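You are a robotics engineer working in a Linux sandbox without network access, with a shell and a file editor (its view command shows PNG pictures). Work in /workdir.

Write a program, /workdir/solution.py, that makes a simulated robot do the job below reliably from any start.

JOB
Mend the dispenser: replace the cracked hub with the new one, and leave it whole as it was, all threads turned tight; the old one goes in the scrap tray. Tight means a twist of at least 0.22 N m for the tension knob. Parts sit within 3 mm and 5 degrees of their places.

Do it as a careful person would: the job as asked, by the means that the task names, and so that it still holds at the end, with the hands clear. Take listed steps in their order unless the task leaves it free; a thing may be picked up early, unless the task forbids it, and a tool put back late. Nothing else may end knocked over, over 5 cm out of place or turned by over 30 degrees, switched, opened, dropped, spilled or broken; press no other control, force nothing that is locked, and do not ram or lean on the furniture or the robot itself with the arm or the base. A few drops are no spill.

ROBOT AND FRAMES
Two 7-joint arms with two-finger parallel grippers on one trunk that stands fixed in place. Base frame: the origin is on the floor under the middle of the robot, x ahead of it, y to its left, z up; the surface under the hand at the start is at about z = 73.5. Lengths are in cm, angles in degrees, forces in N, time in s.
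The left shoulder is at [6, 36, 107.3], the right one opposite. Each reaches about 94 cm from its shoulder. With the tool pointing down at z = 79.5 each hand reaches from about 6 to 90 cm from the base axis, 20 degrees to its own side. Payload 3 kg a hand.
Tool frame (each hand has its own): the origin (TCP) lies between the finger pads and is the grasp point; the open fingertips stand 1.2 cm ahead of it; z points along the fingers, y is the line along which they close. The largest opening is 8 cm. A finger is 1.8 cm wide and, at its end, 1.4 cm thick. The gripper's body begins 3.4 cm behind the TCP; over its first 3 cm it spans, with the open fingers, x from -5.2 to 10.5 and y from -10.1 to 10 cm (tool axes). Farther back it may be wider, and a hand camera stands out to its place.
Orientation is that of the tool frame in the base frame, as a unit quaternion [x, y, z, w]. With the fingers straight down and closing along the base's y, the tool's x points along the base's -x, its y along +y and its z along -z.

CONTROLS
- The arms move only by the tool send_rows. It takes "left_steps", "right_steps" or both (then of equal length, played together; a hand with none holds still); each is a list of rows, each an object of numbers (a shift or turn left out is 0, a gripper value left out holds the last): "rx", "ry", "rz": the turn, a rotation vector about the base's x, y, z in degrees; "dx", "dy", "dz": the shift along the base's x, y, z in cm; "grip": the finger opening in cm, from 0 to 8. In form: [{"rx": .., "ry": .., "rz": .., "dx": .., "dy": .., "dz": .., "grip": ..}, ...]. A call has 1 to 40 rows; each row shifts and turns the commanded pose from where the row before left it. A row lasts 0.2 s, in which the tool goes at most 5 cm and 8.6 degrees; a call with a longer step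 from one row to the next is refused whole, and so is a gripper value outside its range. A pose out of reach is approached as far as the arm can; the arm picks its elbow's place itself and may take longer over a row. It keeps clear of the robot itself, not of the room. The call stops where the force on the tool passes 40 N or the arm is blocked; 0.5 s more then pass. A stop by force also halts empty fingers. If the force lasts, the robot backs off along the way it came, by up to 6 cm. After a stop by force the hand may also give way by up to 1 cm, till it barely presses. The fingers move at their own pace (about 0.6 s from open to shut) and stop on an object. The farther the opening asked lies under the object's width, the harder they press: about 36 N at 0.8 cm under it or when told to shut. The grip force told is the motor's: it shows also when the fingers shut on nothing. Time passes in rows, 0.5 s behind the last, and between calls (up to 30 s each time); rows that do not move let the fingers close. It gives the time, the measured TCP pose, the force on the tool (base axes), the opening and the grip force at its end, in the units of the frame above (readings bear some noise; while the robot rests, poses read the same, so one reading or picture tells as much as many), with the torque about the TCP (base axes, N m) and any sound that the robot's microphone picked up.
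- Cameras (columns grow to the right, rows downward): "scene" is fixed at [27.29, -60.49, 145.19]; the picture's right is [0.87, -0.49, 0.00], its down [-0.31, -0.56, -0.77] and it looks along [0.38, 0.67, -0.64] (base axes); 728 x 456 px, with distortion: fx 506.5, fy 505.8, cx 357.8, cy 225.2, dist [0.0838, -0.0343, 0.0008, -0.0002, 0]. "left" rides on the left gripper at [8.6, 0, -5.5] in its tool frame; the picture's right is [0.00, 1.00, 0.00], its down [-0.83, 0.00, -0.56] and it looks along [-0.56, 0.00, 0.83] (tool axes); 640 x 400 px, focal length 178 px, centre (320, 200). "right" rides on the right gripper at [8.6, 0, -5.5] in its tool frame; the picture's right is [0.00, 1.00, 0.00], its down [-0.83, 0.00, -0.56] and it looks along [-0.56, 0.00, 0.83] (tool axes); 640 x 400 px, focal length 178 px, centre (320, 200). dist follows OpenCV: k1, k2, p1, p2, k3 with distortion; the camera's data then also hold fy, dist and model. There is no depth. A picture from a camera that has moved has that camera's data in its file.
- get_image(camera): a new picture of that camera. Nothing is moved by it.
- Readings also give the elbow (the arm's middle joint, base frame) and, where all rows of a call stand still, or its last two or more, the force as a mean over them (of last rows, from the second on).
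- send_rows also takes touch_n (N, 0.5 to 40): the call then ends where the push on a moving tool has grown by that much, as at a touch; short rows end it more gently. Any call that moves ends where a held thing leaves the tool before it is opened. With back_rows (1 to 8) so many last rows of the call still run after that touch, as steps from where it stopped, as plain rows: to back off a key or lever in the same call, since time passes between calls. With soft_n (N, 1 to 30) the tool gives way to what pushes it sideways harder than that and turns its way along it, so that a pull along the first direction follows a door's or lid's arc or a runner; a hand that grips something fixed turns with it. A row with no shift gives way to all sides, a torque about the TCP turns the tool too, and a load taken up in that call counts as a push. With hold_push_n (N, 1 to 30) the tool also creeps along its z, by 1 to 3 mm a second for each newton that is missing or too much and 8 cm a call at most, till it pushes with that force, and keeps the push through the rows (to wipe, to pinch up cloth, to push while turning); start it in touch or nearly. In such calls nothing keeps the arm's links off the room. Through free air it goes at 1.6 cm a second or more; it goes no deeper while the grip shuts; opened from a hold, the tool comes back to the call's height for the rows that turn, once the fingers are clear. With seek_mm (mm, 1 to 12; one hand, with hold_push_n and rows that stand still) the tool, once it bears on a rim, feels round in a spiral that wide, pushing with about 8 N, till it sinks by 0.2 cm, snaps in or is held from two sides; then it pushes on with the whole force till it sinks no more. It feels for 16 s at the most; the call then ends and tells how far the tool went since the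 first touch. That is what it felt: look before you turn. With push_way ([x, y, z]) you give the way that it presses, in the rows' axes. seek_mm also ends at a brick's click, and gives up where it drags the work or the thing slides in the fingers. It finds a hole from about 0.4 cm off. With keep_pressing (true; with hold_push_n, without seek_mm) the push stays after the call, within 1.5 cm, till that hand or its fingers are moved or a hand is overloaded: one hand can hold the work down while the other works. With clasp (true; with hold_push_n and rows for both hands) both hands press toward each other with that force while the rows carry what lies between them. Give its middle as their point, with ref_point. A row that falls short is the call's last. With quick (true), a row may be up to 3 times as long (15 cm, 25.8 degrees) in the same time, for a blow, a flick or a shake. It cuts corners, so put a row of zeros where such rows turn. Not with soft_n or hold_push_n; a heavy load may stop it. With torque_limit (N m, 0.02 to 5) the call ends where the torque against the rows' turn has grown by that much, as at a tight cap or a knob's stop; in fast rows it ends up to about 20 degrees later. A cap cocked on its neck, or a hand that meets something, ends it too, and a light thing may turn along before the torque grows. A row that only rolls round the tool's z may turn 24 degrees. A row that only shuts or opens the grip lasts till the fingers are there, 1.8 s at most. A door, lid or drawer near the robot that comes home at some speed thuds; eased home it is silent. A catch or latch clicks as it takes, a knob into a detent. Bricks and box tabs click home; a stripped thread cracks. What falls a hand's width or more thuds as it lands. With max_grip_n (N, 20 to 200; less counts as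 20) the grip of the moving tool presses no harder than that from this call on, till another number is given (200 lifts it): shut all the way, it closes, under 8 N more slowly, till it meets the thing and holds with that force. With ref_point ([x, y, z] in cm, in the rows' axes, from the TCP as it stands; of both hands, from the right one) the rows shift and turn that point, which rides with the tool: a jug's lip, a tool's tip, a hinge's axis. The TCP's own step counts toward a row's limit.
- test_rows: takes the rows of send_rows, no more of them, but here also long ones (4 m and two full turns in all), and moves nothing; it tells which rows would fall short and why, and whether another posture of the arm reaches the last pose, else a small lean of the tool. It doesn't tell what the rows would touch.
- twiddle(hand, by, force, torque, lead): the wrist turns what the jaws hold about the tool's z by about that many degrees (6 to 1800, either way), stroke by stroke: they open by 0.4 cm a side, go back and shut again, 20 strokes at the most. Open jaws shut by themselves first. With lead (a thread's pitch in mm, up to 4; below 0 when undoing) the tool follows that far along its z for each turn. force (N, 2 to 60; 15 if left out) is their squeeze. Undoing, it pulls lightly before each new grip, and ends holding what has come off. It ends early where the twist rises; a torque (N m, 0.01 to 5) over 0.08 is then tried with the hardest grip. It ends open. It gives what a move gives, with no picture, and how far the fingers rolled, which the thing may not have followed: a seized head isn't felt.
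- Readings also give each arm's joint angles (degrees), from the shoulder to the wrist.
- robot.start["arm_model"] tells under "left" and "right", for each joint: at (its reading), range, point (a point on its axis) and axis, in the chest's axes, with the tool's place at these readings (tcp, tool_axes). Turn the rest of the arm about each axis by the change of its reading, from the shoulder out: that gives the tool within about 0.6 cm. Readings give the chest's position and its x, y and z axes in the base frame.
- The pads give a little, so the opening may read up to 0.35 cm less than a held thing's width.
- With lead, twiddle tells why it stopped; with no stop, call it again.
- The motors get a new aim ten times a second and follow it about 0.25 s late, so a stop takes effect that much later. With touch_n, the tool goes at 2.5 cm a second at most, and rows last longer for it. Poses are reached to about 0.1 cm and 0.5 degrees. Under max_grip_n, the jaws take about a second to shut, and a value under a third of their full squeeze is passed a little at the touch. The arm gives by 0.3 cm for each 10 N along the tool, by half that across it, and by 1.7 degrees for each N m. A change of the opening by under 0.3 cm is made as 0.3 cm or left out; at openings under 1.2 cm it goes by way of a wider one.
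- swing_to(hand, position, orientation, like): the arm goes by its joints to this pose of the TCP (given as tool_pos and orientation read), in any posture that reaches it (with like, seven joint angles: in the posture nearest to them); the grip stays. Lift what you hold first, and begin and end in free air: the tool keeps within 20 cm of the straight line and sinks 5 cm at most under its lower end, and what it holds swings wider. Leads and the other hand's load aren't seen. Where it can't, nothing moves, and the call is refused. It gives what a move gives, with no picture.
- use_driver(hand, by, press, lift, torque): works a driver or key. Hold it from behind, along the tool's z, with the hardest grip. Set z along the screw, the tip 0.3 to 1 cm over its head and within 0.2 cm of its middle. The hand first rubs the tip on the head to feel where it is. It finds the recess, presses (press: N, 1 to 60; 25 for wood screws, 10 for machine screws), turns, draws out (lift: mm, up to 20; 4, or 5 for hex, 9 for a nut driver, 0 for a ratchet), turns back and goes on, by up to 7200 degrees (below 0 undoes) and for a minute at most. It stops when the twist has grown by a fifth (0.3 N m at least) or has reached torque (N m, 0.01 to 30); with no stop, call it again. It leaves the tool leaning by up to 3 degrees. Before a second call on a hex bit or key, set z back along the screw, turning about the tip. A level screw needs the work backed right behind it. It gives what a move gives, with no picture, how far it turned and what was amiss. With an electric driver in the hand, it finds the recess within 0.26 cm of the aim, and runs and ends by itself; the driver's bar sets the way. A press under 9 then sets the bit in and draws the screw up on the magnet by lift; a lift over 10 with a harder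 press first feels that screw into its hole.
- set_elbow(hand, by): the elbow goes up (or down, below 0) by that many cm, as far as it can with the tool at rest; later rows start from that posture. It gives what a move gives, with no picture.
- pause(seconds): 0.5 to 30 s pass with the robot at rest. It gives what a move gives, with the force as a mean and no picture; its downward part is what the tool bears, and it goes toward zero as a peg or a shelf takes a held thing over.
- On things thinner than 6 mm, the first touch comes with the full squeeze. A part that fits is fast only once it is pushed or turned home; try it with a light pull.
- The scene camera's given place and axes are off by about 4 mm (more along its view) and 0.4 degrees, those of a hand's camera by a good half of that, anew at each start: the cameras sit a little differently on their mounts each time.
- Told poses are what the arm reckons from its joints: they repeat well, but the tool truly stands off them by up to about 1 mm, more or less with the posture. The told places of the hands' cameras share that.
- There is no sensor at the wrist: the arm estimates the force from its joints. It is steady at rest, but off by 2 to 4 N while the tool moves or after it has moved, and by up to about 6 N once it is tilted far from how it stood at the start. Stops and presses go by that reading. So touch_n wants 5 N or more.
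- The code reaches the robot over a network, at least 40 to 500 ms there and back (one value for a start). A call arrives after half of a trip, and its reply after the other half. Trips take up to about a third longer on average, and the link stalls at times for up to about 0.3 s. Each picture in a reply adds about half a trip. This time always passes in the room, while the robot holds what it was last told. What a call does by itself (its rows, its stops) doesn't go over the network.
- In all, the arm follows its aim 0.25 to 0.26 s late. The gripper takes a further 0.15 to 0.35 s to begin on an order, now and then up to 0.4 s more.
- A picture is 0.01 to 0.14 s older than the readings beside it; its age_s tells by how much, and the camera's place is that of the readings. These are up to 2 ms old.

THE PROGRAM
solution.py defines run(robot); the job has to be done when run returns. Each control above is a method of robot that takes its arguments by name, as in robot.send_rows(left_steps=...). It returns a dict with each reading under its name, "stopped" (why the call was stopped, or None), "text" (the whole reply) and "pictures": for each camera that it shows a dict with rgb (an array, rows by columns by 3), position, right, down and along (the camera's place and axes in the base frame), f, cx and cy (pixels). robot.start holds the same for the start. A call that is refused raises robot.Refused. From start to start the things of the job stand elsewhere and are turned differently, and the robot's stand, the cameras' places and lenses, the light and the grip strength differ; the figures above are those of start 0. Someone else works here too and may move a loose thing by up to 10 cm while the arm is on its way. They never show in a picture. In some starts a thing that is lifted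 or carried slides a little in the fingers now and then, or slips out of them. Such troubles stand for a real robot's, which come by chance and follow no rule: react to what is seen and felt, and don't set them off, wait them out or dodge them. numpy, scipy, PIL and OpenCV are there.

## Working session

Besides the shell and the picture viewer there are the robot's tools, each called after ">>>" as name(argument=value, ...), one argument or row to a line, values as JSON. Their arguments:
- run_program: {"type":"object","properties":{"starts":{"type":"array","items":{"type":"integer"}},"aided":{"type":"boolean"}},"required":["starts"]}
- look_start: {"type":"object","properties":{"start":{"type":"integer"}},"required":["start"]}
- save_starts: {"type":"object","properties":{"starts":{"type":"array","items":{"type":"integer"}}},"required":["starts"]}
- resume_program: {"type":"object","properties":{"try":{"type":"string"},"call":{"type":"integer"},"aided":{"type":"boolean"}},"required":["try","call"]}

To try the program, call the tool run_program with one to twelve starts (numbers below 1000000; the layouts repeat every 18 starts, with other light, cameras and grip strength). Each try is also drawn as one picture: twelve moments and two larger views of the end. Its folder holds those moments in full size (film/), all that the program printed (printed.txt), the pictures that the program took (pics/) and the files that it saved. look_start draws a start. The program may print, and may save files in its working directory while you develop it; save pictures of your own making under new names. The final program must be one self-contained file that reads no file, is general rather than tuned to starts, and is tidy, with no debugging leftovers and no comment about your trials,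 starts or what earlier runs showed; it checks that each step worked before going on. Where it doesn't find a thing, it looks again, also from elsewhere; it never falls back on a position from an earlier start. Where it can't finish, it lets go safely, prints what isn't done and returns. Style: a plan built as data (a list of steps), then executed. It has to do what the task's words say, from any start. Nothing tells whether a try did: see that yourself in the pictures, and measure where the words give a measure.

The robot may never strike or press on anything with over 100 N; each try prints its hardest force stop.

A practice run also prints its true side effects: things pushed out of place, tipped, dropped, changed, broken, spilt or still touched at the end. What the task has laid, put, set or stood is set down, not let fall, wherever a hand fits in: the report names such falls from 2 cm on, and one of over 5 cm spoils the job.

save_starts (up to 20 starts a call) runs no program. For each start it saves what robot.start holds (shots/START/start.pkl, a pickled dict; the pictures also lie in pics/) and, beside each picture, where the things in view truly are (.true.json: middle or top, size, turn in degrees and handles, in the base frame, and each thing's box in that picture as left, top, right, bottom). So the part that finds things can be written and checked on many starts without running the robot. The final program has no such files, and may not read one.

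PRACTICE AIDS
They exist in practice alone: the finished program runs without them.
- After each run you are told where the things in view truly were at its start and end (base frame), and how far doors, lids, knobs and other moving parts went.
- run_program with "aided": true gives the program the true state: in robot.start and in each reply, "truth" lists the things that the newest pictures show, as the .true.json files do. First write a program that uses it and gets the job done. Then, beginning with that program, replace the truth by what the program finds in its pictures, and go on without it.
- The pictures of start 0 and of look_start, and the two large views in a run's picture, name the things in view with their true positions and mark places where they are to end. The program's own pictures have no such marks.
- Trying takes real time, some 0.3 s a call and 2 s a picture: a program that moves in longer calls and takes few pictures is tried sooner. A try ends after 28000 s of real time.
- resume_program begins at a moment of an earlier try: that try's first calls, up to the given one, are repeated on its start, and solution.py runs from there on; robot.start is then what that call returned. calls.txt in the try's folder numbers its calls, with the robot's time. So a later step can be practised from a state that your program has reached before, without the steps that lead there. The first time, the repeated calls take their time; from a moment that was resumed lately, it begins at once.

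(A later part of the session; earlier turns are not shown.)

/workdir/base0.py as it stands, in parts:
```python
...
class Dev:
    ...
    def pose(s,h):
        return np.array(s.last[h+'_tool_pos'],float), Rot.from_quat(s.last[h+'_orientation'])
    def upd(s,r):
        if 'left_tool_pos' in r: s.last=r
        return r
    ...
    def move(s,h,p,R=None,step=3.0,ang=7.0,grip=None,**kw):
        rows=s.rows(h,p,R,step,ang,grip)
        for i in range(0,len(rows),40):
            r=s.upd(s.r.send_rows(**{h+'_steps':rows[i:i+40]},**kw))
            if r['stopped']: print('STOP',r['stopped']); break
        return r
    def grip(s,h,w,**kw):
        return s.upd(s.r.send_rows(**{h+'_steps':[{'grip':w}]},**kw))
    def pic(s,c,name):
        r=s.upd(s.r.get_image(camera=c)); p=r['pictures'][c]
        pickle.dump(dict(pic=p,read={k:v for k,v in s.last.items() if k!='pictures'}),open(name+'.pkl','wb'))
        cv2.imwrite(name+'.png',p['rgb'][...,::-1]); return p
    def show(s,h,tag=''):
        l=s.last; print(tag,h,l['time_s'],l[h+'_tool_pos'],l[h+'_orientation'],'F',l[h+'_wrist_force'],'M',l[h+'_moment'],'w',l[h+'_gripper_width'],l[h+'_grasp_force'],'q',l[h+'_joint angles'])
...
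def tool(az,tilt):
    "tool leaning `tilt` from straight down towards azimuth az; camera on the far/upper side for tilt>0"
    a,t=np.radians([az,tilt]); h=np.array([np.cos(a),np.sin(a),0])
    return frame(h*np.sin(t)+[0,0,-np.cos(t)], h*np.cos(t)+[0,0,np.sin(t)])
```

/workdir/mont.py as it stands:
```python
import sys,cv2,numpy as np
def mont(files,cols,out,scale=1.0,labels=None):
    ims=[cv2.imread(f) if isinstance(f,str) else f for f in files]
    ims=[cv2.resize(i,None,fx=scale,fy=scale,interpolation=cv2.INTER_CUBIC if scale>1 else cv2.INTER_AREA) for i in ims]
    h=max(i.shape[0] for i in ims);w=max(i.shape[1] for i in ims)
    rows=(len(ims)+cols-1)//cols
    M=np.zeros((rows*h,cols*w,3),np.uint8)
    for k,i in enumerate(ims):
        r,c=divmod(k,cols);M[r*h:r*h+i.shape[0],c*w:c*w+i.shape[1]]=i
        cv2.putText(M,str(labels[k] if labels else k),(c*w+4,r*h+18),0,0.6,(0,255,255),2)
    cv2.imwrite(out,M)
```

View /workdir/v/z.png

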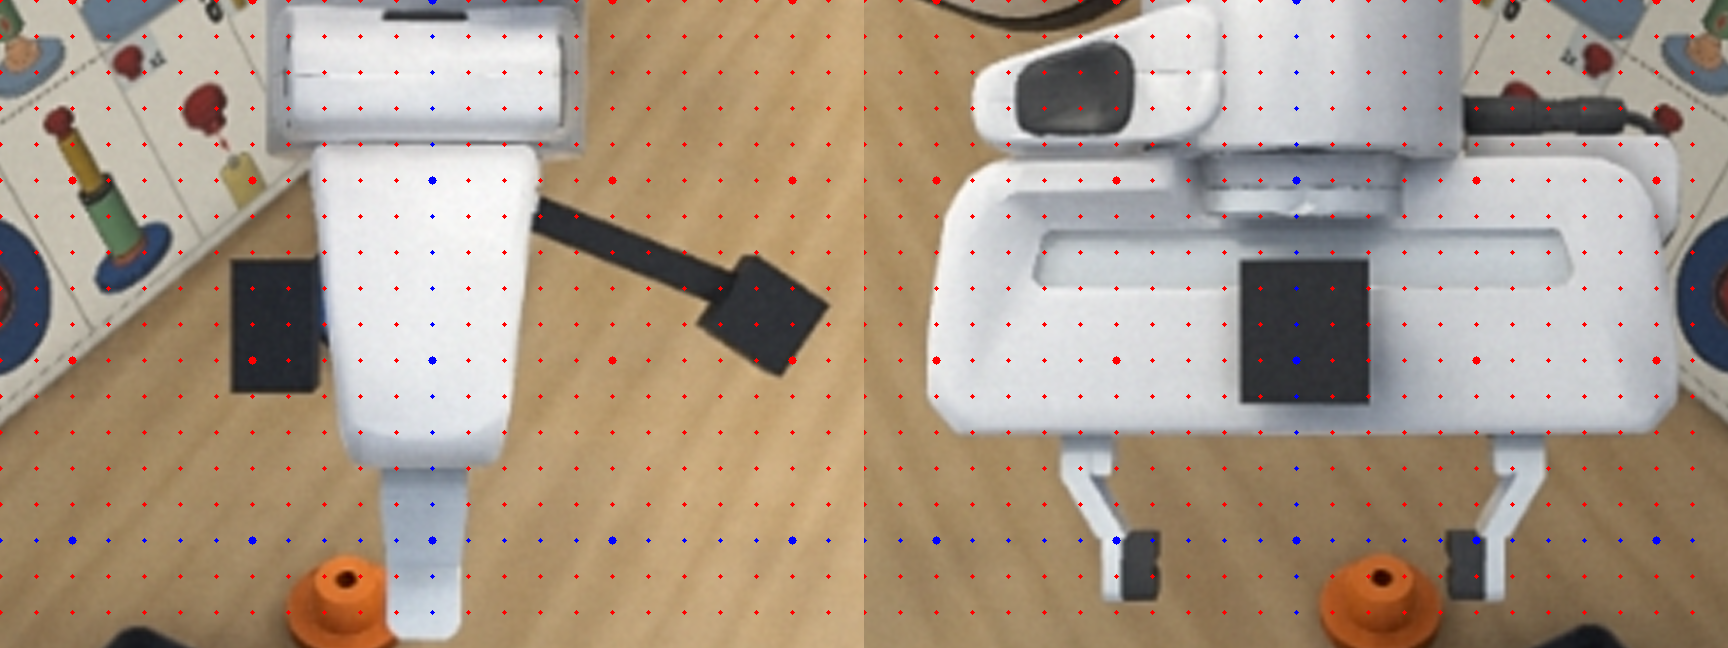

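```bash
cd /workdir; cat >> base0.py <<'E'
def truth(d,c,tag=''):
    r=d.r.get_image(camera=c)
    print('TRUTH',tag,'; '.join(f"{t['name'].split()[-1] if t['name']!='cracked hub' else 'old'} {t.get('centre')} y{t['yaw']} t{t.get('tilt')}" for t in r['truth'] if t['name'] not in('scrap','leaflet')))
    return {t['name']:t for t in r['truth']}
def extra(r):
    print('   >>',r['stopped'],'|',' / '.join(l for l in r['text'].split('\n') if not l.startswith(('left_','right_','chest','time_s','left j','right j'))))
E
cat base0.py - > solution.py <<'E'
def run(robot):
    d=Dev(robot); h='left'
    d.move('right',[40,-40,110])
    R=tool(180,0)
    d.move(h,[68.9,11,104],R); d.show(h)
    for k in range(3):
        d.move(h,[68.9,11,104],R); d.show(h)
    for k in range(3):
        d.upd(robot.send_rows(left_steps=[{'dx':0.03}])); d.show(h,'dx.03')
    for k in range(2):
        d.upd(robot.send_rows(left_steps=[{'dx':0.0}])); d.show(h,'dx0')
    d.move(h,[68.9,11,94.6],R,step=1.5,grip=6); d.show(h); d.pic(h,'k0')
    extra(d.grip(h,0)); d.show(h); d.pic(h,'k1')
    truth(d,'scene')
    for k in range(6):
        r=d.upd(robot.twiddle(hand=h,by=-240,force=30,torque=0.8,lead=-2)); extra(r); d.show(h)
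        truth(d,'scene')
        if 'off' in r['text']: break
    d.pic(h,'k2')
E
```

```text
(no output)
```

>>> run_program(
  starts=[0],
  aided=true,
)

```text
start 0: the program ran to its end; ended at 181 s after 28 calls; force stops 0; side effects: none; picture: runs/003_start0/film.png
truly, at the start (base frame, cm): dispenser foot middle [68.9, 11.0, 83.3], turned -103.0 degrees; hub middle [59.4, -11.6, 75.0], turned 144.0 degrees; green film roll middle [68.9, 11.0, 80.0], turned -103.0 degrees; black roll plug middle [68.9, 11.0, 83.3], turned -103.0 degrees; dispenser grip middle [68.9, 11.0, 88.5], turned -103.0 degrees; tension knob middle [68.9, 11.0, 93.6], turned -103.0 degrees; cracked hub middle [68.9, 11.0, 76.7], turned -103.0 degrees; scrap top [61.0, -26.0, 73.9], turned -90.0 degrees; scrap tray middle [61.0, -26.0, 75.2], turned -90.0 degrees
truly, at the end (base frame, cm): dispenser foot middle [68.9, 11.0, 83.3], turned -103.0 degrees; hub middle [59.4, -11.6, 75.0], turned 144.0 degrees; green film roll middle [68.9, 11.0, 80.0], turned -103.0 degrees; black roll plug middle [68.9, 11.0, 83.3], turned -103.0 degrees; dispenser grip middle [68.9, 11.0, 88.5], turned -43.0 degrees; tension knob middle [68.9, 11.0, 94.2], turned -103.0 degrees; cracked hub middle [68.9, 11.0, 76.7], turned -103.0 degrees; scrap top [61.0, -26.0, 73.9], turned -90.0 degrees; leaflet middle [91.5, 9.1, 86.8], turned -86.0 degrees; scrap tray middle [61.0, -26.0, 75.2], turned -90.0 degrees
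 t0
   >> None | fingers rolled: -240.0 / strokes: 3
 left 73.6 [68.94, 10.94, 94.8] [0.499, 0.866, -0.005, 0.001] F [-0.3, -1.6, 0.2] M [0.12, -0.16, -0.02] w 6.21 0.0 q [8.2, 30.4, 15.7, 95.3, -9.0, 55.4, -32.9]
TRUTH  foot [68.9, 11.0, 83.3] y-103.0 t0; hub [59.4, -11.6, 75.0] y144.0 t0; roll [68.9, 11.0, 80.0] y-103.0 t0; plug [68.9, 11.0, 83.3] y-103.0 t0; grip [68.9, 11.0, 88.5] y-43.0 t0; knob [68.9, 11.0, 93.8] y16.0 t0; old [68.9, 11.0, 76.7] y-103.0 t0; tray [61.0, -26.0, 75.2] y-90.0 t0
   >> None | fingers rolled: -240.0 / strokes: 3
 left 98.7 [68.92, 10.94, 94.93] [-0.003, 1.0, -0.004, 0.001] F [-2.2, 0.3, 1.5] M [-0.04, -0.22, -0.19] w 6.21 0.1 q [16.9, 29.4, 5.5, 95.7, -2.8, 54.8, 23.7]
TRUTH  foot [68.9, 11.0, 83.3] y-103.0 t0; hub [59.4, -11.6, 75.0] y144.0 t0; roll [68.9, 11.0, 80.0] y-103.0 t0; plug [68.9, 11.0, 83.3] y-103.0 t0; grip [68.9, 11.0, 88.5] y-43.0 t0; knob [68.9, 11.0, 93.9] y-104.0 t0; old [68.9, 11.0, 76.7] y-103.0 t0; tray [61.0, -26.0, 75.2] y-90.0 t0
   >> None | fingers rolled: -240.0 / strokes: 2
 left 120.6 [68.97, 10.95, 94.99] [-0.505, 0.863, -0.001, 0.0] F [-0.9, -0.4, 0.7] M [0.08, -0.06, -0.02] w 6.18 0.1 q [25.8, 29.4, -4.8, 95.4, 2.8, 55.2, 80.7]
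TRUTH  foot [68.9, 11.0, 83.3] y-103.0 t0; hub [59.4, -11.6, 75.0] y144.0 t0; roll [68.9, 11.0, 80.0] y-103.0 t0; plug [68.9, 11.0, 83.3] y-103.0 t0; grip [68.9, 11.0, 88.5] y-43.0 t0; knob [68.9, 11.0, 94.0] y136.0 t0; old [68.9, 11.0, 76.7] y-103.0 t0; tray [61.0, -26.0, 75.2] y-90.0 t0
   >> None | fingers rolled: -240.0 / strokes: 3
 left 155.1 [68.93, 10.92, 95.08] [0.492, 0.87, 0.003, 0.002] F [-2.6, 0.0, 0.7] M [-0.05, -0.18, -0.11] w 6.18 0.1 q [9.7, 30.0, 14.2, 95.4, -9.0, 55.5, -31.8]
TRUTH  foot [68.9, 11.0, 83.3] y-103.0 t0; hub [59.4, -11.6, 75.0] y144.0 t0; roll [68.9, 11.0, 80.0] y-103.0 t0; plug [68.9, 11.0, 83.3] y-103.0 t0; grip [68.9, 11.0, 88.5] y-43.0 t0; knob [68.9, 11.0, 94.1] y17.0 t0; old [68.9, 11.0, 76.7] y-103.0 t0; tray [61.0, -26.0, 75.2] y-90.0 t0
   >> None | fingers rolled: -240.0 / strokes: 3
 left 180.5 [68.9, 10.95, 95.16] [-0.01, 1.0, 0.005, 0.002] F [-1.0, -1.8, 1.1] M [0.21, -0.01, -0.08] w 6.18 0.2 q [18.2, 29.3, 4.3, 95.3, -3.3, 55.6, 25.0]
TRUTH  foot [68.9, 11.0, 83.3] y-103.0 t0; hub [59.4, -11.6, 75.0] y144.0 t0; roll [68.9, 11.0, 80.0] y-103.0 t0; plug [68.9, 11.0, 83.3] y-103.0 t0; grip [68.9, 11.0, 88.5] y-43.0 t0; knob [68.9, 11.0, 94.2] y-103.0 t0; old [68.9, 11.0, 76.7] y-103.0 t0; tray [61.0, -26.0, 75.2] y-90.0 t0
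```

```bash
cd /workdir; head -20 runs/003_start0/printed.txt | cut -c1-330
```

```text
 left 6.0 [68.84, 11.12, 104.08] [0.0, 1.0, -0.001, 0.0] F [-0.9, -0.8, 1.4] M [0.06, 0.01, -0.13] w 8.01 0.1 q [14.6, 24.1, 8.4, 90.1, -3.6, 66.0, 23.7]
 left 7.6 [68.88, 10.98, 103.95] [0.0, 1.0, -0.001, 0.0] F [-1.2, 0.5, 2.1] M [-0.16, -0.11, -0.03] w 8.01 0.1 q [14.7, 24.3, 8.4, 90.0, -3.7, 65.9, 23.8]
 left 8.4 [68.89, 10.99, 103.96] [0.0, 1.0, -0.001, 0.0] F [-1.2, 0.5, 2.0] M [-0.17, -0.1, -0.03] w 8.01 0.0 q [14.7, 24.3, 8.4, 90.0, -3.7, 65.9, 23.8]
 left 9.3 [68.85, 10.95, 104.06] [0.0, 1.0, 0.003, 0.003] F [-1.4, 0.1, 2.3] M [-0.08, -0.14, 0.0] w 8.01 0.0 q [14.9, 24.2, 8.3, 90.0, -4.1, 66.0, 24.1]
dx.03 left 10.1 [68.96, 10.94, 104.04] [0.0, 1.0, 0.003, 0.003] F [-1.6, 0.3, 2.4] M [-0.15, -0.22, -0.02] w 8.01 0.1 q [15.0, 24.4, 8.3, 89.7, -4.2, 66.1, 24.2]
dx.03 left 10.9 [68.96, 10.93, 104.04] [0.0, 1.0, 0.003, 0.003] F [-1.6, 0.4, 2.4] M [-0.16, -0.22, -0.02] w 8.01 0.0 q [15.0, 24.4, 8.3, 89.7, -4.2, 66.1, 24.2]
dx.03 left 11.8 [68.96, 10.93, 104.05] [0.0, 1.0, 0.003, 0.003] F [-1.6, 0.3, 2.3] M [-0.16, -0.23, -0.02] w 8.01 0.0 q [15.0, 24.4, 8.3, 89.7, -4.2, 66.1, 24.2]
dx0 left 12.6 [68.96, 10.94, 104.04] [0.0, 1.0, 0.003, 0.003] F [-1.6, 0.4, 2.4] M [-0.16, -0.22, -0.02] w 8.01 0.0 q [15.0, 24.4, 8.3, 89.7, -4.2, 66.1, 24.2]
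dx0 left 13.4 [68.96, 10.93, 104.04] [0.0, 1.0, 0.003, 0.003] F [-1.6, 0.3, 2.3] M [-0.15, -0.24, -0.02] w 8.01 0.0 q [15.0, 24.4, 8.3, 89.7, -4.2, 66.1, 24.2]
 left 15.4 [68.89, 11.02, 94.58] [0.0, 1.0, -0.001, -0.002] F [-2.0, -1.8, 2.9] M [0.21, -0.17, 0.0] w 6.0 0.1 q [15.0, 29.9, 7.8, 95.5, -4.6, 55.0, 24.4]
   >> None | 
 left 17.4 [68.89, 10.92, 94.58] [0.001, 1.0, 0.0, -0.002] F [-4.1, -3.1, 2.0] M [0.09, -0.29, 0.04] w 4.08 35.9 q [15.1, 29.9, 7.8, 95.4, -4.7, 55.1, 24.4]
TRUTH  foot [68.9, 11.0, 83.3] y-103.0 t0; hub [59.4, -11.6, 75.0] y144.0 t0; roll [68.9, 11.0, 80.0] y-103.0 t0; plug [68.9, 11.0, 83.3] y-103.0 t0; grip [68.9, 11.0, 88.5] y-103.0 t0; knob [68.9, 11.0, 93.6] y-103.0 t0; old [68.9, 11.0, 76.7] y-103.0 t0; tray [61.0, -26.0, 75.2] y-90.0 t0
   >> None | fingers rolled: -240.0 / strokes: 2
 left 38.2 [68.94, 10.94, 94.68] [-0.501, 0.866, -0.005, -0.001] F [-2.4, -1.9, 0.8] M [0.14, -0.24, -0.19] w 6.21 0.1 q [24.1, 29.5, -2.9, 95.8, 2.3, 54.5, 80.4]
TRUTH  foot [68.9, 11.0, 83.3] y-103.0 t0; hub [59.4, -11.6, 75.0] y144.0 t0; roll [68.9, 11.0, 80.0] y-103.0 t0; plug [68.9, 11.0, 83.3] y-103.0 t0; grip [68.9, 11.0, 88.5] y-43.0 t0; knob [68.9, 11.0, 93.7] y137.0 t0; old [68.9, 11.0, 76.7] y-103.0 t0; tray [61.0, -26.0, 75.2] y-90.0 t0
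   >> None | fingers rolled: -240.0 / strokes: 3
 left 73.6 [68.94, 10.94, 94.8] [0.499, 0.866, -0.005, 0.001] F [-0.3, -1.6, 0.2] M [0.12, -0.16, -0.02] w 6.21 0.0 q [8.2, 30.4, 15.7, 95.3, -9.0, 55.4, -32.9]
TRUTH  foot [68.9, 11.0, 83.3] y-103.0 t0; hub [59.4, -11.6, 75.0] y144.0 t0; roll [68.9, 11.0, 80.0] y-103.0 t0; plug [68.9, 11.0, 83.3] y-103.0 t0; grip [68.9, 11.0, 88.5] y-43.0 t0; knob [68.9, 11.0, 93.8] y16.0 t0; old [68.9, 11.0, 76.7] y-103.0 t0; tray [61.0, -26.0, 75.2] y-90.0 t0
   >> None | fingers rolled: -240.0 / strokes: 3
```

```bash
cd /workdir; tail -3 runs/003_start0/calls.txt; cat base0.py - > solution.py <<'E'
def run(robot):
    d=Dev(robot); h='left'
    R=tool(180,0)
    r=d.upd(robot.twiddle(hand=h,by=-1080,force=30,torque=0.8,lead=-1.5)); extra(r); d.show(h)
    truth(d,'scene'); d.pic(h,'k2')
    p,Rk=d.pose(h)
    if r['left_grasp_force']<5: extra(d.grip(h,0))
    extra(d.move(h,p+[0,0,3],step=0.5)); d.show(h); truth(d,'scene'); d.pic(h,'k3');d.pic('scene','k3s')
    d.move(h,[50,30,100],R); 
    extra(d.move(h,[50,30,78],R)); extra(d.move(h,[50,30,75],R,step=0.3,touch_n=6)); d.show(h); d.pic(h,'k4')
    d.grip(h,7); d.move(h,[50,30,100],R); truth(d,h)
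    d.move(h,[68.9,11,100],R); d.move(h,[68.9,11,96],R); d.pic(h,'g0'); d.move(h,[68.9,11,91.0],R,step=1); 
    d.grip(h,0); d.show(h); d.pic(h,'g1')
    extra(d.move(h,[68.9,11,102],step=0.7)); d.show(h); truth(d,'scene'); d.pic(h,'g2');d.pic('scene','g2s')
    d.move(h,[50,15,103],R); 
    extra(d.move(h,[50,15,81],R)); extra(d.move(h,[50,15,79],R,step=0.3,touch_n=6)); d.show(h); d.pic(h,'g3')
    d.grip(h,8); d.move(h,[50,15,103],R); truth(d,h)
    d.move(h,[68.9,11,103],R); d.move(h,[68.9,11,94],R); d.pic(h,'r0');d.move(h,[68.9,11,103],R)
E
```

```text
26 180.5 s twiddle
27 180.7 s get_image
28 180.9 s get_image
```

>>> resume_program(
  try="003_start0",
  call=26,
  aided=true,
)

```text
start 0: the program ran to its end; ended at 257 s after 35 calls; force stops 0; side effects: none; picture: runs/004_start0/film.png
truly, at the start (base frame, cm): dispenser foot middle [68.9, 11.0, 83.3], turned -103.0 degrees; hub middle [59.4, -11.6, 75.0], turned 144.0 degrees; green film roll middle [68.9, 11.0, 80.0], turned -103.0 degrees; black roll plug middle [68.9, 11.0, 83.3], turned -103.0 degrees; dispenser grip middle [68.9, 11.0, 88.5], turned -103.0 degrees; tension knob middle [68.9, 11.0, 93.6], turned -103.0 degrees; cracked hub middle [68.9, 11.0, 76.7], turned -103.0 degrees; scrap top [61.0, -26.0, 73.9], turned -90.0 degrees; scrap tray middle [61.0, -26.0, 75.2], turned -90.0 degrees
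truly, at the end (base frame, cm): dispenser foot middle [68.9, 11.0, 83.3], turned -103.0 degrees; hub middle [59.4, -11.6, 75.0], turned 144.0 degrees; green film roll middle [68.9, 11.0, 80.0], turned -103.0 degrees; black roll plug middle [68.9, 11.0, 83.3], turned -103.0 degrees; dispenser grip middle [50.0, 15.0, 77.2], turned -43.0 degrees; tension knob middle [50.0, 30.0, 74.8], turned -105.0 degrees; cracked hub middle [68.9, 11.0, 76.7], turned -103.0 degrees; scrap top [61.0, -26.0, 73.9], turned -90.0 degrees; leaflet middle [91.5, 9.1, 86.8], turned -86.0 degrees; scrap tray middle [61.0, -26.0, 75.2], turned -90.0 degrees
e force on the tool changed by as much as was asked; the commanded pose now lies on the row's line, as far along as the tool got
   >> stopped in row 10 (left hand): the force on the tool changed by as much as was asked; the commanded pose now lies on the row's line, as far along as the tool got | stopped in row 10 (left hand): the force on the tool changed by as much as was asked; the commanded pose now lies on the row's line, as far along as the tool got
 left 225.6 [49.96, 29.97, 75.75] [0.002, 1.0, -0.001, 0.001] F [-0.3, 0.1, 1.3] M [0.0, 0.06, -0.08] w 4.08 35.3 q [14.3, 24.4, -4.4, 145.2, 10.5, 10.5, -0.2]
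TRUTH  foot [68.9, 11.0, 83.3] y-103.0 t0; hub [59.4, -11.6, 75.0] y144.0 t0; roll [68.9, 11.0, 80.0] y-103.0 t0; plug [68.9, 11.0, 83.3] y-103.0 t0; grip [68.9, 11.0, 88.5] y-43.0 t0; knob [50.0, 30.0, 74.8] y-105.0 t0; old [68.9, 11.0, 76.7] y-103.0 t0; tray [61.0, -26.0, 75.2] y-90.0 t0
 left 236.3 [68.9, 11.01, 90.97] [-0.003, 1.0, -0.003, 0.003] F [-1.7, -1.8, 1.5] M [0.16, -0.1, -0.01] w 3.33 35.8 q [24.1, 32.3, -2.8, 97.1, 2.2, 50.3, 20.6]
   >> None | 
 left 240.3 [68.94, 10.96, 102.1] [-0.003, 1.0, -0.003, 0.003] F [-4.0, 0.5, -2.6] M [-0.08, -0.32, -0.13] w 3.33 36.1 q [24.0, 24.8, -2.8, 91.7, 1.5, 63.1, 21.1]
TRUTH  foot [68.9, 11.0, 83.3] y-103.0 t0; hub [59.4, -11.6, 75.0] y144.0 t0; roll [68.9, 11.0, 80.0] y-103.0 t0; plug [68.9, 11.0, 83.3] y-103.0 t0; grip [68.9, 11.0, 99.7] y-43.0 t0; knob [50.0, 30.0, 74.8] y-105.0 t0; old [68.9, 11.0, 76.7] y-103.0 t0; tray [61.0, -26.0, 75.2] y-90.0 t0
   >> None | 
STOP stopped in row 7 (left hand): the force on the tool changed by as much as was asked; the commanded pose now lies on the row's line, as far along as the tool got
   >> stopped in row 7 (left hand): the force on the tool changed by as much as was asked; the commanded pose now lies on the row's line, as far along as the tool got | stopped in row 7 (left hand): the force on the tool changed by as much as was asked; the commanded pose now lies on the row's line, as far along as the tool got
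 left 247.3 [50.02, 14.96, 79.68] [0.0, 1.0, 0.001, -0.001] F [-3.2, -1.0, 2.1] M [0.22, -0.34, 0.08] w 3.33 36.2 q [28.6, 21.4, -2.6, 138.7, 2.6, 20.1, 23.8]
TRUTH  foot [68.9, 11.0, 83.3] y-103.0 t0; hub [59.4, -11.6, 75.0] y144.0 t0; roll [68.9, 11.0, 80.0] y-103.0 t0; plug [68.9, 11.0, 83.3] y-103.0 t0; grip [50.0, 15.0, 77.2] y-43.0 t0; knob [50.0, 30.0, 74.8] y-105.0 t0; old [68.9, 11.0, 76.7] y-103.0 t0; tray [61.0, -26.0, 75.2] y-90.0 t0
```

```bash
cd /workdir; head -8 runs/004_start0/printed.txt | cut -c1-300; python3 -c "
from mont import *
D='runs/004_start0/'
mont([cv2.imread(D+k+'.png')[140:330,210:430] for k in ['k2','k3','k4','g0','g1','g2','r0']]+[cv2.imread(D+'g2s.png')[90:280,260:480]],4,'v/z.png',2)
"
```

```text
   >> it has come off its thread and is still held | fingers rolled: -440.0 / strokes: 3 / stopped: it has come off its thread and is still held
 left 214.6 [68.93, 10.94, 95.84] [-0.651, 0.759, 0.002, -0.001] F [-2.4, -1.0, -0.9] M [0.11, -0.25, -0.13] w 4.08 28.9 q [29.0, 29.1, -8.5, 94.8, 4.8, 56.7, 100.2]
TRUTH  foot [68.9, 11.0, 83.3] y-103.0 t0; hub [59.4, -11.6, 75.0] y144.0 t0; roll [68.9, 11.0, 80.0] y-103.0 t0; plug [68.9, 11.0, 83.3] y-103.0 t0; grip [68.9, 11.0, 88.5] y-43.0 t0; knob [68.9, 11.0, 94.9] y-23.0 t1; old [68.9, 11.0, 76.7] y-103.0 t0; tray [61.0, -26.0, 75.2] y-90.0 t0
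   >> None | 
 left 216.9 [68.9, 10.92, 98.87] [-0.651, 0.759, 0.002, -0.001] F [-2.0, -1.4, -0.6] M [0.13, -0.27, -0.17] w 4.08 36.1 q [29.1, 27.2, -8.7, 93.2, 4.5, 60.2, 100.4]
TRUTH  foot [68.9, 11.0, 83.3] y-103.0 t0; hub [59.4, -11.6, 75.0] y144.0 t0; roll [68.9, 11.0, 80.0] y-103.0 t0; plug [68.9, 11.0, 83.3] y-103.0 t0; grip [68.9, 11.0, 88.5] y-43.0 t0; knob [68.9, 11.0, 98.0] y-23.0 t1; old [68.9, 11.0, 76.7] y-103.0 t0; tray [61.0, -26.0, 75.2] y-90.0 t0
   >> None | 
STOP stopped in row 10 (left hand): the force on the tool changed by as much as was asked; the commanded pose now lies on the row's line, as far along as the tool got
```

View /workdir/v/z.png

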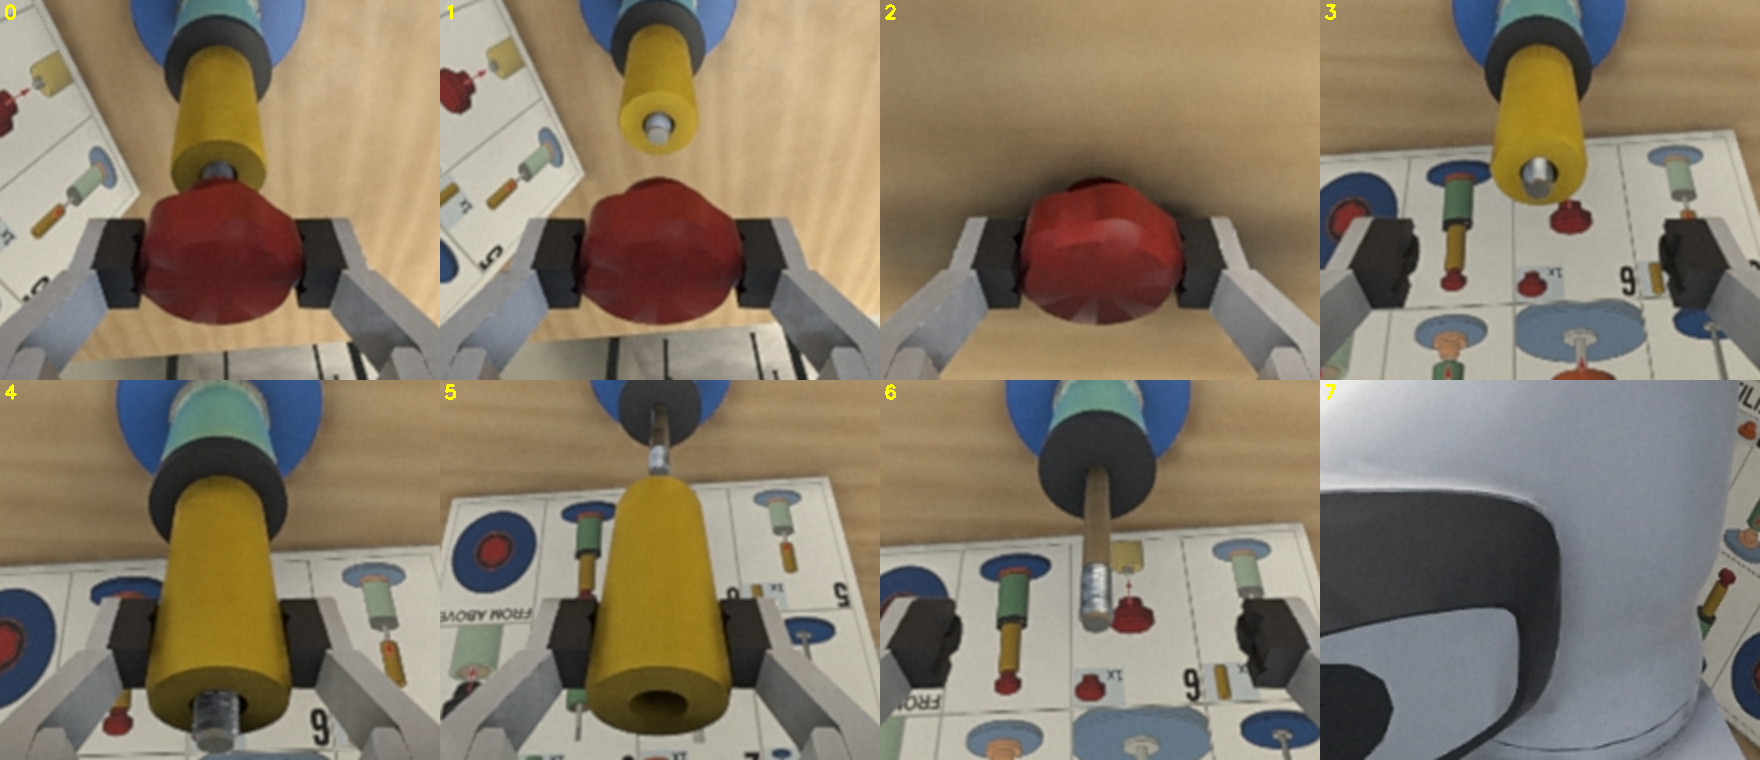

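```bash
cd /workdir; tail -2 runs/004_start0/calls.txt; cat base0.py - > solution.py <<'E'
def run(robot):
    d=Dev(robot); h='left'
    d.move('right',[45,-60,95])
    R=tool(-50,72); z=R.apply([0,0,1]); hz=np.array([z[0],z[1],0]); hz/=np.linalg.norm(hz)
    A=np.array([68.9,11,0]); up=np.array([0,0,1.])
    def at(zz,back=0,A=A): return A+up*zz-0.3*z-back*hz
    d.move(h,[60,25,108])
    r=d.upd(robot.swing_to(hand=h,position=list(at(103,8)),orientation=list(R.as_quat()))); d.show(h)
    d.move(h,at(82,8),R); d.pic(h,'r0'); d.move(h,at(82),R,step=1.5); d.show(h); d.pic(h,'r1')
    extra(d.grip(h,0)); d.show(h); d.pic(h,'r2'); d.pic('scene','r2s')
    p,_=d.pose(h)
    extra(d.move(h,p+up*3,step=0.5,touch_n=15)); d.show(h); truth(d,'scene')
    extra(d.move(h,p+up*19,step=1,touch_n=15)); d.show(h); truth(d,'scene'); d.pic(h,'r3'); d.pic('scene','r3s')
    B=np.array([66,32,0])
    d.move(h,at(101,0,B)); d.move(h,at(81,0,B),R); extra(d.move(h,at(78.5,0,B),step=0.3,touch_n=6)); d.show(h)
    d.grip(h,8); d.move(h,at(79.5,6,B)); d.pic(h,'r4'); d.move(h,at(100,6,B)); truth(d,'scene')
    R=tool(-20,69); z=R.apply([0,0,1]); hz=np.array([z[0],z[1],0]); hz/=np.linalg.norm(hz)
    R=tool(-70,69); z=R.apply([0,0,1]); hz=np.array([z[0],z[1],0]); hz/=np.linalg.norm(hz)
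    d.move(h,at(103,6),R); d.pic(h,'h0'); d.show(h)
    R=tool(-15,69); z=R.apply([0,0,1]); hz=np.array([z[0],z[1],0]); hz/=np.linalg.norm(hz)
    d.move(h,at(103,6),R); d.show(h)
    extra(d.move(h,at(82,6),R,touch_n=10)); d.pic(h,'h1'); d.show(h); d.pic('scene','h1s')
    extra(d.move(h,at(78,4),R,step=1,touch_n=8)); d.show(h)
    extra(d.move(h,at(78,0),R,step=0.5,touch_n=8)); d.show(h); d.pic(h,'h2'); d.pic('scene','h2s')
    extra(d.move(h,at(76,0),R,step=0.2,touch_n=6)); d.show(h)
    extra(d.move(h,at(77.8,0),R,step=0.5)); d.show(h)
    extra(d.grip(h,0)); d.show(h); d.pic(h,'h3')
    p,_=d.pose(h)
    extra(d.move(h,p+up*3,step=0.5,touch_n=15)); d.show(h); truth(d,'scene')
    extra(d.move(h,p+up*20,step=1,touch_n=15)); d.show(h); truth(d,'scene'); d.pic(h,'h4'); d.pic('scene','h4s')
E
```

```text
60 255.2 s get_image
61 256.7 s send_rows
```

>>> resume_program(
  try="004_start0",
  call=61,
  aided=true,
)

```text
start 0: the program ran to its end; ended at 326 s after 45 calls; force stops 0; side effects: none; picture: runs/005_start0/film.png
truly, at the start (base frame, cm): dispenser foot middle [68.9, 11.0, 83.3], turned -103.0 degrees; hub middle [59.4, -11.6, 75.0], turned 144.0 degrees; green film roll middle [68.9, 11.0, 80.0], turned -103.0 degrees; black roll plug middle [68.9, 11.0, 83.3], turned -103.0 degrees; dispenser grip middle [68.9, 11.0, 88.5], turned -103.0 degrees; tension knob middle [68.9, 11.0, 93.6], turned -103.0 degrees; cracked hub middle [68.9, 11.0, 76.7], turned -103.0 degrees; scrap top [61.0, -26.0, 73.9], turned -90.0 degrees; scrap tray middle [61.0, -26.0, 75.2], turned -90.0 degrees
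truly, at the end (base frame, cm): dispenser foot middle [68.9, 11.0, 83.3], turned -103.0 degrees; hub middle [59.4, -11.6, 75.0], turned 144.0 degrees; green film roll middle [66.0, 31.9, 77.3], turned -103.0 degrees; black roll plug middle [66.0, 31.9, 80.6], turned -103.0 degrees; tension knob middle [50.0, 30.0, 74.8], turned -105.0 degrees; cracked hub middle [68.9, 11.0, 76.7], turned -103.0 degrees; scrap top [61.0, -26.0, 73.9], turned -90.0 degrees; leaflet middle [91.5, 9.1, 86.8], turned -86.0 degrees; scrap tray middle [61.0, -26.0, 75.2], turned -90.0 degrees
 0.1 q [111.2, 98.8, -77.7, 129.9, 163.8, 38.2, 112.7]
   >> None | left hand out of reach, approached as far as the arm can: row 2 (row 2: joint 2, 5 at its end (1 is at the shoulder); short by 1.1 cm and 1.0 degrees)
 left 306.0 [62.99, 12.42, 91.04] [0.822, -0.108, 0.556, 0.069] F [-3.1, 1.0, 2.4] M [0.09, 0.2, -0.02] w 8.01 0.1 q [110.7, 98.9, -77.1, 129.1, 164.1, 37.7, 112.5]
   >> None | left hand out of reach, approached as far as the arm can: row 4 (row 4: joint 2, 5 at its end (1 is at the shoulder); short by 0.7 cm and 1.0 degrees)
 left 307.5 [63.64, 12.2, 89.89] [0.827, -0.107, 0.549, 0.065] F [-4.2, -0.7, 0.3] M [-0.08, -0.13, 0.25] w 8.01 0.0 q [109.2, 98.8, -76.3, 126.9, 163.5, 36.6, 112.6]
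   >> None | left hand out of reach, approached as far as the arm can: row 9 (row 9: joint 2, 5 at its end (1 is at the shoulder); short by 0.4 cm and 1.0 degrees)
 left 312.6 [64.75, 11.7, 87.44] [0.835, -0.103, 0.538, 0.061] F [-3.0, 1.3, -0.4] M [-0.09, -0.11, 0.0] w 8.01 0.2 q [106.5, 98.8, -74.7, 122.8, 163.4, 34.8, 112.6]
   >> None | left hand out of reach, approached as far as the arm can: row 3 (row 3: joint 2, 5 at its end (1 is at the shoulder); short by 0.6 cm and 1.0 degrees)
 left 313.8 [65.08, 11.58, 86.77] [0.837, -0.103, 0.534, 0.059] F [-1.8, 0.7, 0.4] M [-0.27, 0.03, 0.08] w 8.01 0.0 q [105.7, 98.9, -74.3, 121.5, 163.3, 34.3, 112.5]
   >> None | 
 left 315.4 [65.07, 11.57, 86.77] [0.837, -0.104, 0.534, 0.059] F [-1.7, 0.7, 0.4] M [-0.27, 0.03, 0.09] w 0.0 28.0 q [105.7, 98.9, -74.3, 121.5, 163.3, 34.3, 112.5]
   >> None | 
 left 317.5 [65.09, 11.59, 89.7] [0.837, -0.103, 0.534, 0.059] F [-3.1, -1.0, -1.8] M [-0.1, -0.22, 0.02] w 0.0 28.6 q [103.0, 85.4, -74.7, 122.2, 161.6, 31.9, 100.5]
TRUTH  foot [68.9, 11.0, 83.3] y-103.0 t0; hub [59.4, -11.6, 75.0] y144.0 t0; roll [66.0, 31.9, 77.3] y-103.0 t0; plug [66.0, 31.9, 80.6] y-103.0 t0; grip [50.0, 15.0, 77.2] y-43.0 t0; knob [50.0, 30.0, 74.8] y-105.0 t0; old [68.9, 11.0, 76.7] y-103.0 t0; tray [61.0, -26.0, 75.2] y-90.0 t0
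   >> None | 
 left 325.2 [65.1, 11.58, 106.89] [0.837, -0.104, 0.534, 0.059] F [-1.3, -1.6, -2.7] M [-0.14, -0.17, 0.31] w 0.0 28.0 q [106.9, 59.3, -87.1, 123.5, 135.0, 24.0, 99.7]
TRUTH  foot [68.9, 11.0, 83.3] y-103.0 t0; hub [59.4, -11.6, 75.0] y144.0 t0; roll [66.0, 31.9, 77.3] y-103.0 t0; plug [66.0, 31.9, 80.6] y-103.0 t0; grip [50.0, 15.0, 77.2] y-43.0 t0; knob [50.0, 30.0, 74.8] y-105.0 t0; old [68.9, 11.0, 76.7] y-103.0 t0; tray [61.0, -26.0, 75.2] y-90.0 t0
```

```bash
cd /workdir; grep -v '^TRUTH' runs/005_start0/printed.txt | head -22 | cut -c1-220; python3 -c "
from mont import *
D='runs/005_start0/'
mont([cv2.imread(D+k+'.png')[40:330,180:460] for k in ['r1','r2','r3','r4','h0','h1']]+[cv2.imread(D+k+'.png')[20:310,220:500] for k in ['r2s','r3s']],4,'v/z.png',1.5)
"
```

```text
 left 264.6 [63.54, 17.35, 103.11] [0.734, -0.343, 0.531, 0.247] F [-1.7, -1.0, -1.2] M [0.0, 0.04, 0.16] w 8.01 0.1 q [16.4, 4.1, -4.6, 132.4, 119.1, 42.3, 39.4]
 left 268.9 [68.69, 11.31, 82.09] [0.732, -0.342, 0.534, 0.25] F [-3.4, 0.0, 0.9] M [0.1, -0.03, 0.26] w 8.01 0.0 q [15.1, 39.0, 0.1, 113.8, 135.5, 50.9, 19.7]
   >> None | 
 left 270.8 [68.7, 11.31, 82.08] [0.732, -0.342, 0.534, 0.25] F [-3.3, 0.0, 0.9] M [0.11, -0.03, 0.26] w 5.31 35.6 q [15.1, 39.0, 0.2, 113.8, 135.5, 50.9, 19.7]
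   >> None | 
 left 273.1 [68.72, 11.3, 85.06] [0.732, -0.342, 0.534, 0.25] F [-2.2, -1.2, -1.4] M [0.17, 0.02, 0.22] w 5.31 36.1 q [15.0, 34.9, 0.5, 115.4, 134.3, 49.0, 21.7]
   >> None | 
 left 280.4 [68.69, 11.3, 101.03] [0.732, -0.341, 0.534, 0.249] F [-3.3, 0.8, -1.9] M [-0.02, 0.05, 0.24] w 5.31 35.6 q [14.9, 15.9, 2.5, 119.2, 124.1, 38.2, 37.4]
STOP stopped in row 8 (left hand): the force on the tool changed by as much as was asked; the commanded pose now lies on the row's line, as far along as the tool got
   >> stopped in row 8 (left hand): the force on the tool changed by as much as was asked; the commanded pose now lies on the row's line, as far along as the tool got | stopped in row 8 (left hand): the force on the tool
 left 287.6 [65.87, 32.21, 79.41] [0.736, -0.339, 0.532, 0.246] F [-3.2, -1.1, 2.4] M [0.29, 0.1, 0.21] w 5.31 36.0 q [-1.1, 38.7, -8.0, 121.7, 116.2, 66.2, 21.2]
 left 294.6 [66.76, 16.93, 103.04] [0.674, -0.474, 0.464, 0.323] F [-3.1, 1.4, -0.4] M [-0.02, -0.03, 0.16] w 8.01 0.1 q [7.5, 13.1, -1.5, 120.5, 91.8, 57.1, 50.6]
 left 299.2 [62.85, 12.66, 103.22] [0.817, -0.106, 0.562, 0.076] F [-0.6, -0.5, 1.2] M [-0.03, 0.18, -0.01] w 8.01 0.0 q [109.4, 61.2, -86.2, 129.5, 153.0, 28.3, 85.4]
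   >> None | left hand out of reach, approached as far as the arm can: row 5 (row 5: joint 2, 5 at its end (1 is at the shoulder); short by 1.9 cm and 1.0 degrees)
 left 304.4 [62.86, 12.57, 91.85] [0.819, -0.107, 0.559, 0.07] F [-2.2, 1.4, 1.2] M [0.02, 0.13, 0.0] w 8.01 0.1 q [111.2, 98.8, -77.7, 129.9, 163.8, 38.2, 112.7]
   >> None | left hand out of reach, approached as far as the arm can: row 2 (row 2: joint 2, 5 at its end (1 is at the shoulder); short by 1.1 cm and 1.0 degrees)
 left 306.0 [62.99, 12.42, 91.04] [0.822, -0.108, 0.556, 0.069] F [-3.1, 1.0, 2.4] M [0.09, 0.2, -0.02] w 8.01 0.1 q [110.7, 98.9, -77.1, 129.1, 164.1, 37.7, 112.5]
   >> None | left hand out of reach, approached as far as the arm can: row 4 (row 4: joint 2, 5 at its end (1 is at the shoulder); short by 0.7 cm and 1.0 degrees)
 left 307.5 [63.64, 12.2, 89.89] [0.827, -0.107, 0.549, 0.065] F [-4.2, -0.7, 0.3] M [-0.08, -0.13, 0.25] w 8.01 0.0 q [109.2, 98.8, -76.3, 126.9, 163.5, 36.6, 112.6]
   >> None | left hand out of reach, approached as far as the arm can: row 9 (row 9: joint 2, 5 at its end (1 is at the shoulder); short by 0.4 cm and 1.0 degrees)
 left 312.6 [64.75, 11.7, 87.44] [0.835, -0.103, 0.538, 0.061] F [-3.0, 1.3, -0.4] M [-0.09, -0.11, 0.0] w 8.01 0.2 q [106.5, 98.8, -74.7, 122.8, 163.4, 34.8, 112.6]
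   >> None | left hand out of reach, approached as far as the arm can: row 3 (row 3: joint 2, 5 at its end (1 is at the shoulder); short by 0.6 cm and 1.0 degrees)
```

View /workdir/v/z.png

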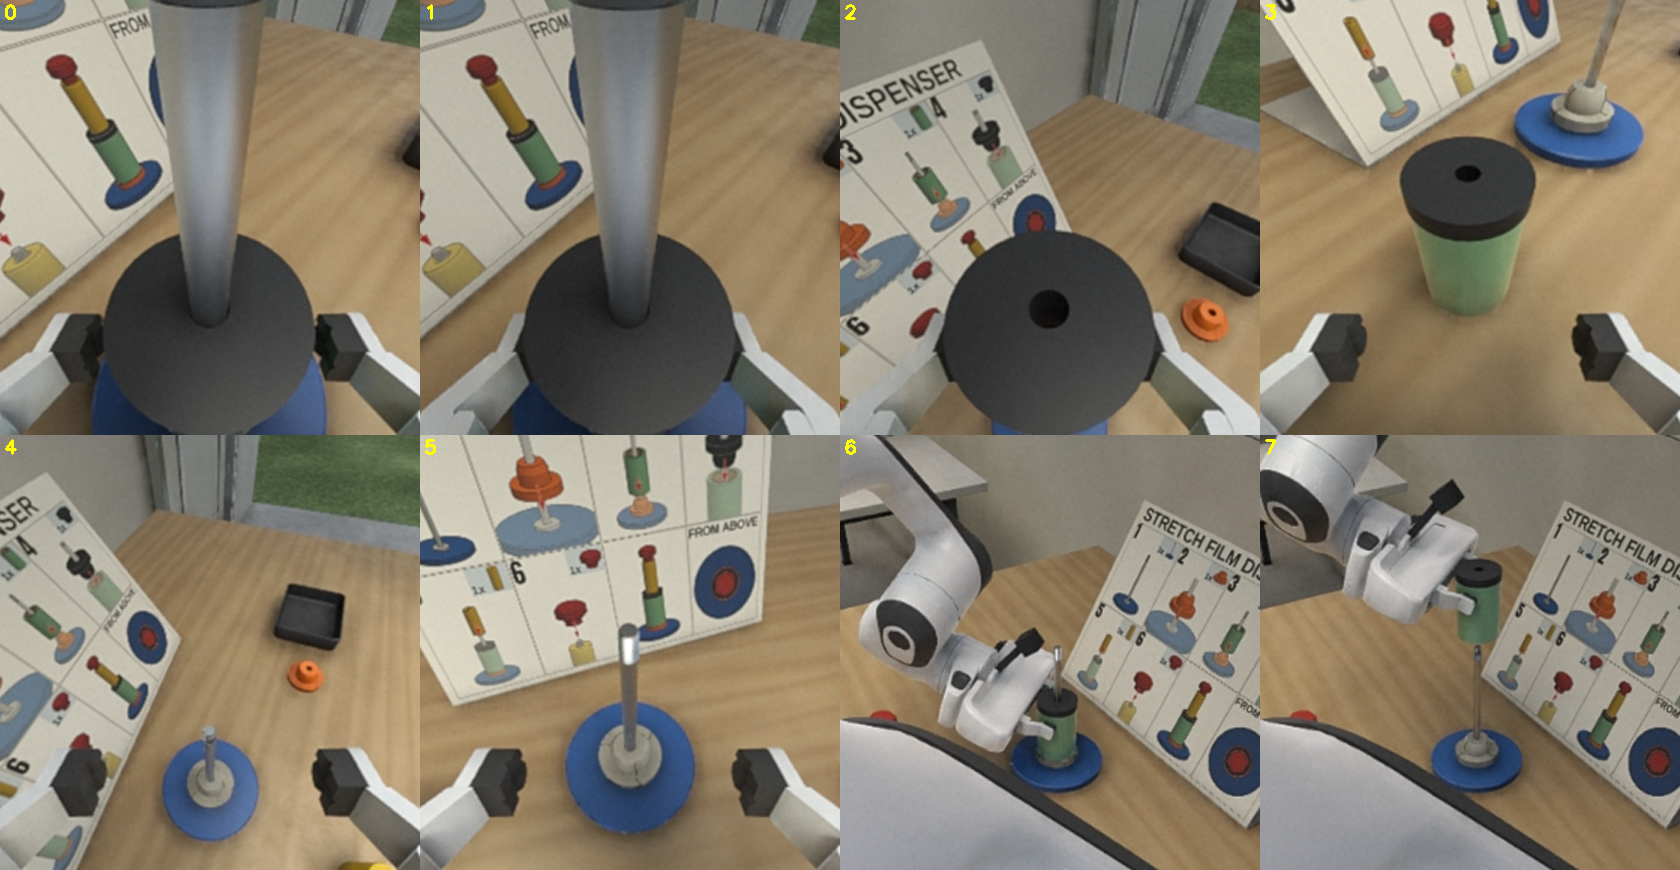

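```bash
cd /workdir; grep -n '29[3-9]\.' runs/005_start0/calls.txt; cat >> base0.py <<'E'
up=np.array([0,0,1.])
def spot(R,A,zz,back=0,z0=0.3):
    z=R.apply([0,0,1]); hz=np.array([z[0],z[1],0]); hz/=max(1e-9,np.linalg.norm(hz))
    return np.array([A[0],A[1],zz])-z0*z-back*hz
E
sed -i "s/if r\['stopped'\]: print('STOP',r\['stopped'\]); break/if r['stopped']: break/; s/print('   >>',r\['stopped'\],'|',/print('   >>',/" base0.py
cat base0.py - > solution.py <<'E'
def run(robot):
    d=Dev(robot); h='left'; A=[68.9,11]
    R=tool(-47,69)
    d.move(h,spot(R,A,103,6),R); d.show(h)
    extra(d.move(h,spot(R,A,82,6),R)); d.pic(h,'h1'); d.show(h)
    extra(d.move(h,spot(R,A,78,6),R,step=1,touch_n=8)); d.show(h)
    extra(d.move(h,spot(R,A,75.5,6),R,step=0.1,touch_n=6)); d.show(h,'table touch')
    extra(d.move(h,spot(R,A,78.5,6),R,step=1))
    extra(d.move(h,spot(R,A,78.5,0),R,step=0.5,touch_n=8)); d.show(h); d.pic(h,'h2'); d.pic('scene','h2s')
    extra(d.move(h,spot(R,A,76),R,step=0.1,touch_n=6)); d.show(h,'disc touch'); d.pic('scene','h2t')
    extra(d.move(h,spot(R,A,77.8),R,step=0.5)); d.show(h)
    extra(d.grip(h,0)); d.show(h); d.pic(h,'h3')
    p,_=d.pose(h)
    extra(d.move(h,p+up*3,step=0.5,touch_n=15)); d.show(h); truth(d,'scene')
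    extra(d.move(h,p+up*20,step=1,touch_n=15)); d.show(h); truth(d,'scene'); d.pic(h,'h4'); d.pic('scene','h4s')
    # thread it back at offsets
    for off in [(0,0),(0.1,0),(0.2,0),(0.3,0),(0,0.15),(0,-0.25)]:
        q=p+[off[0],off[1],0]
        d.move(h,q+up*19,R); d.move(h,q+up*18.5,R); d.show(h,str(off))
        extra(d.move(h,q+up*15,R,step=0.15,touch_n=7)); d.show(h); truth(d,'scene')
        d.move(h,d.pose(h)[0]+up*4)
E
```

```text
86:86 294.6 s send_rows
87:87 294.7 s get_image
88:88 299.2 s send_rows
```

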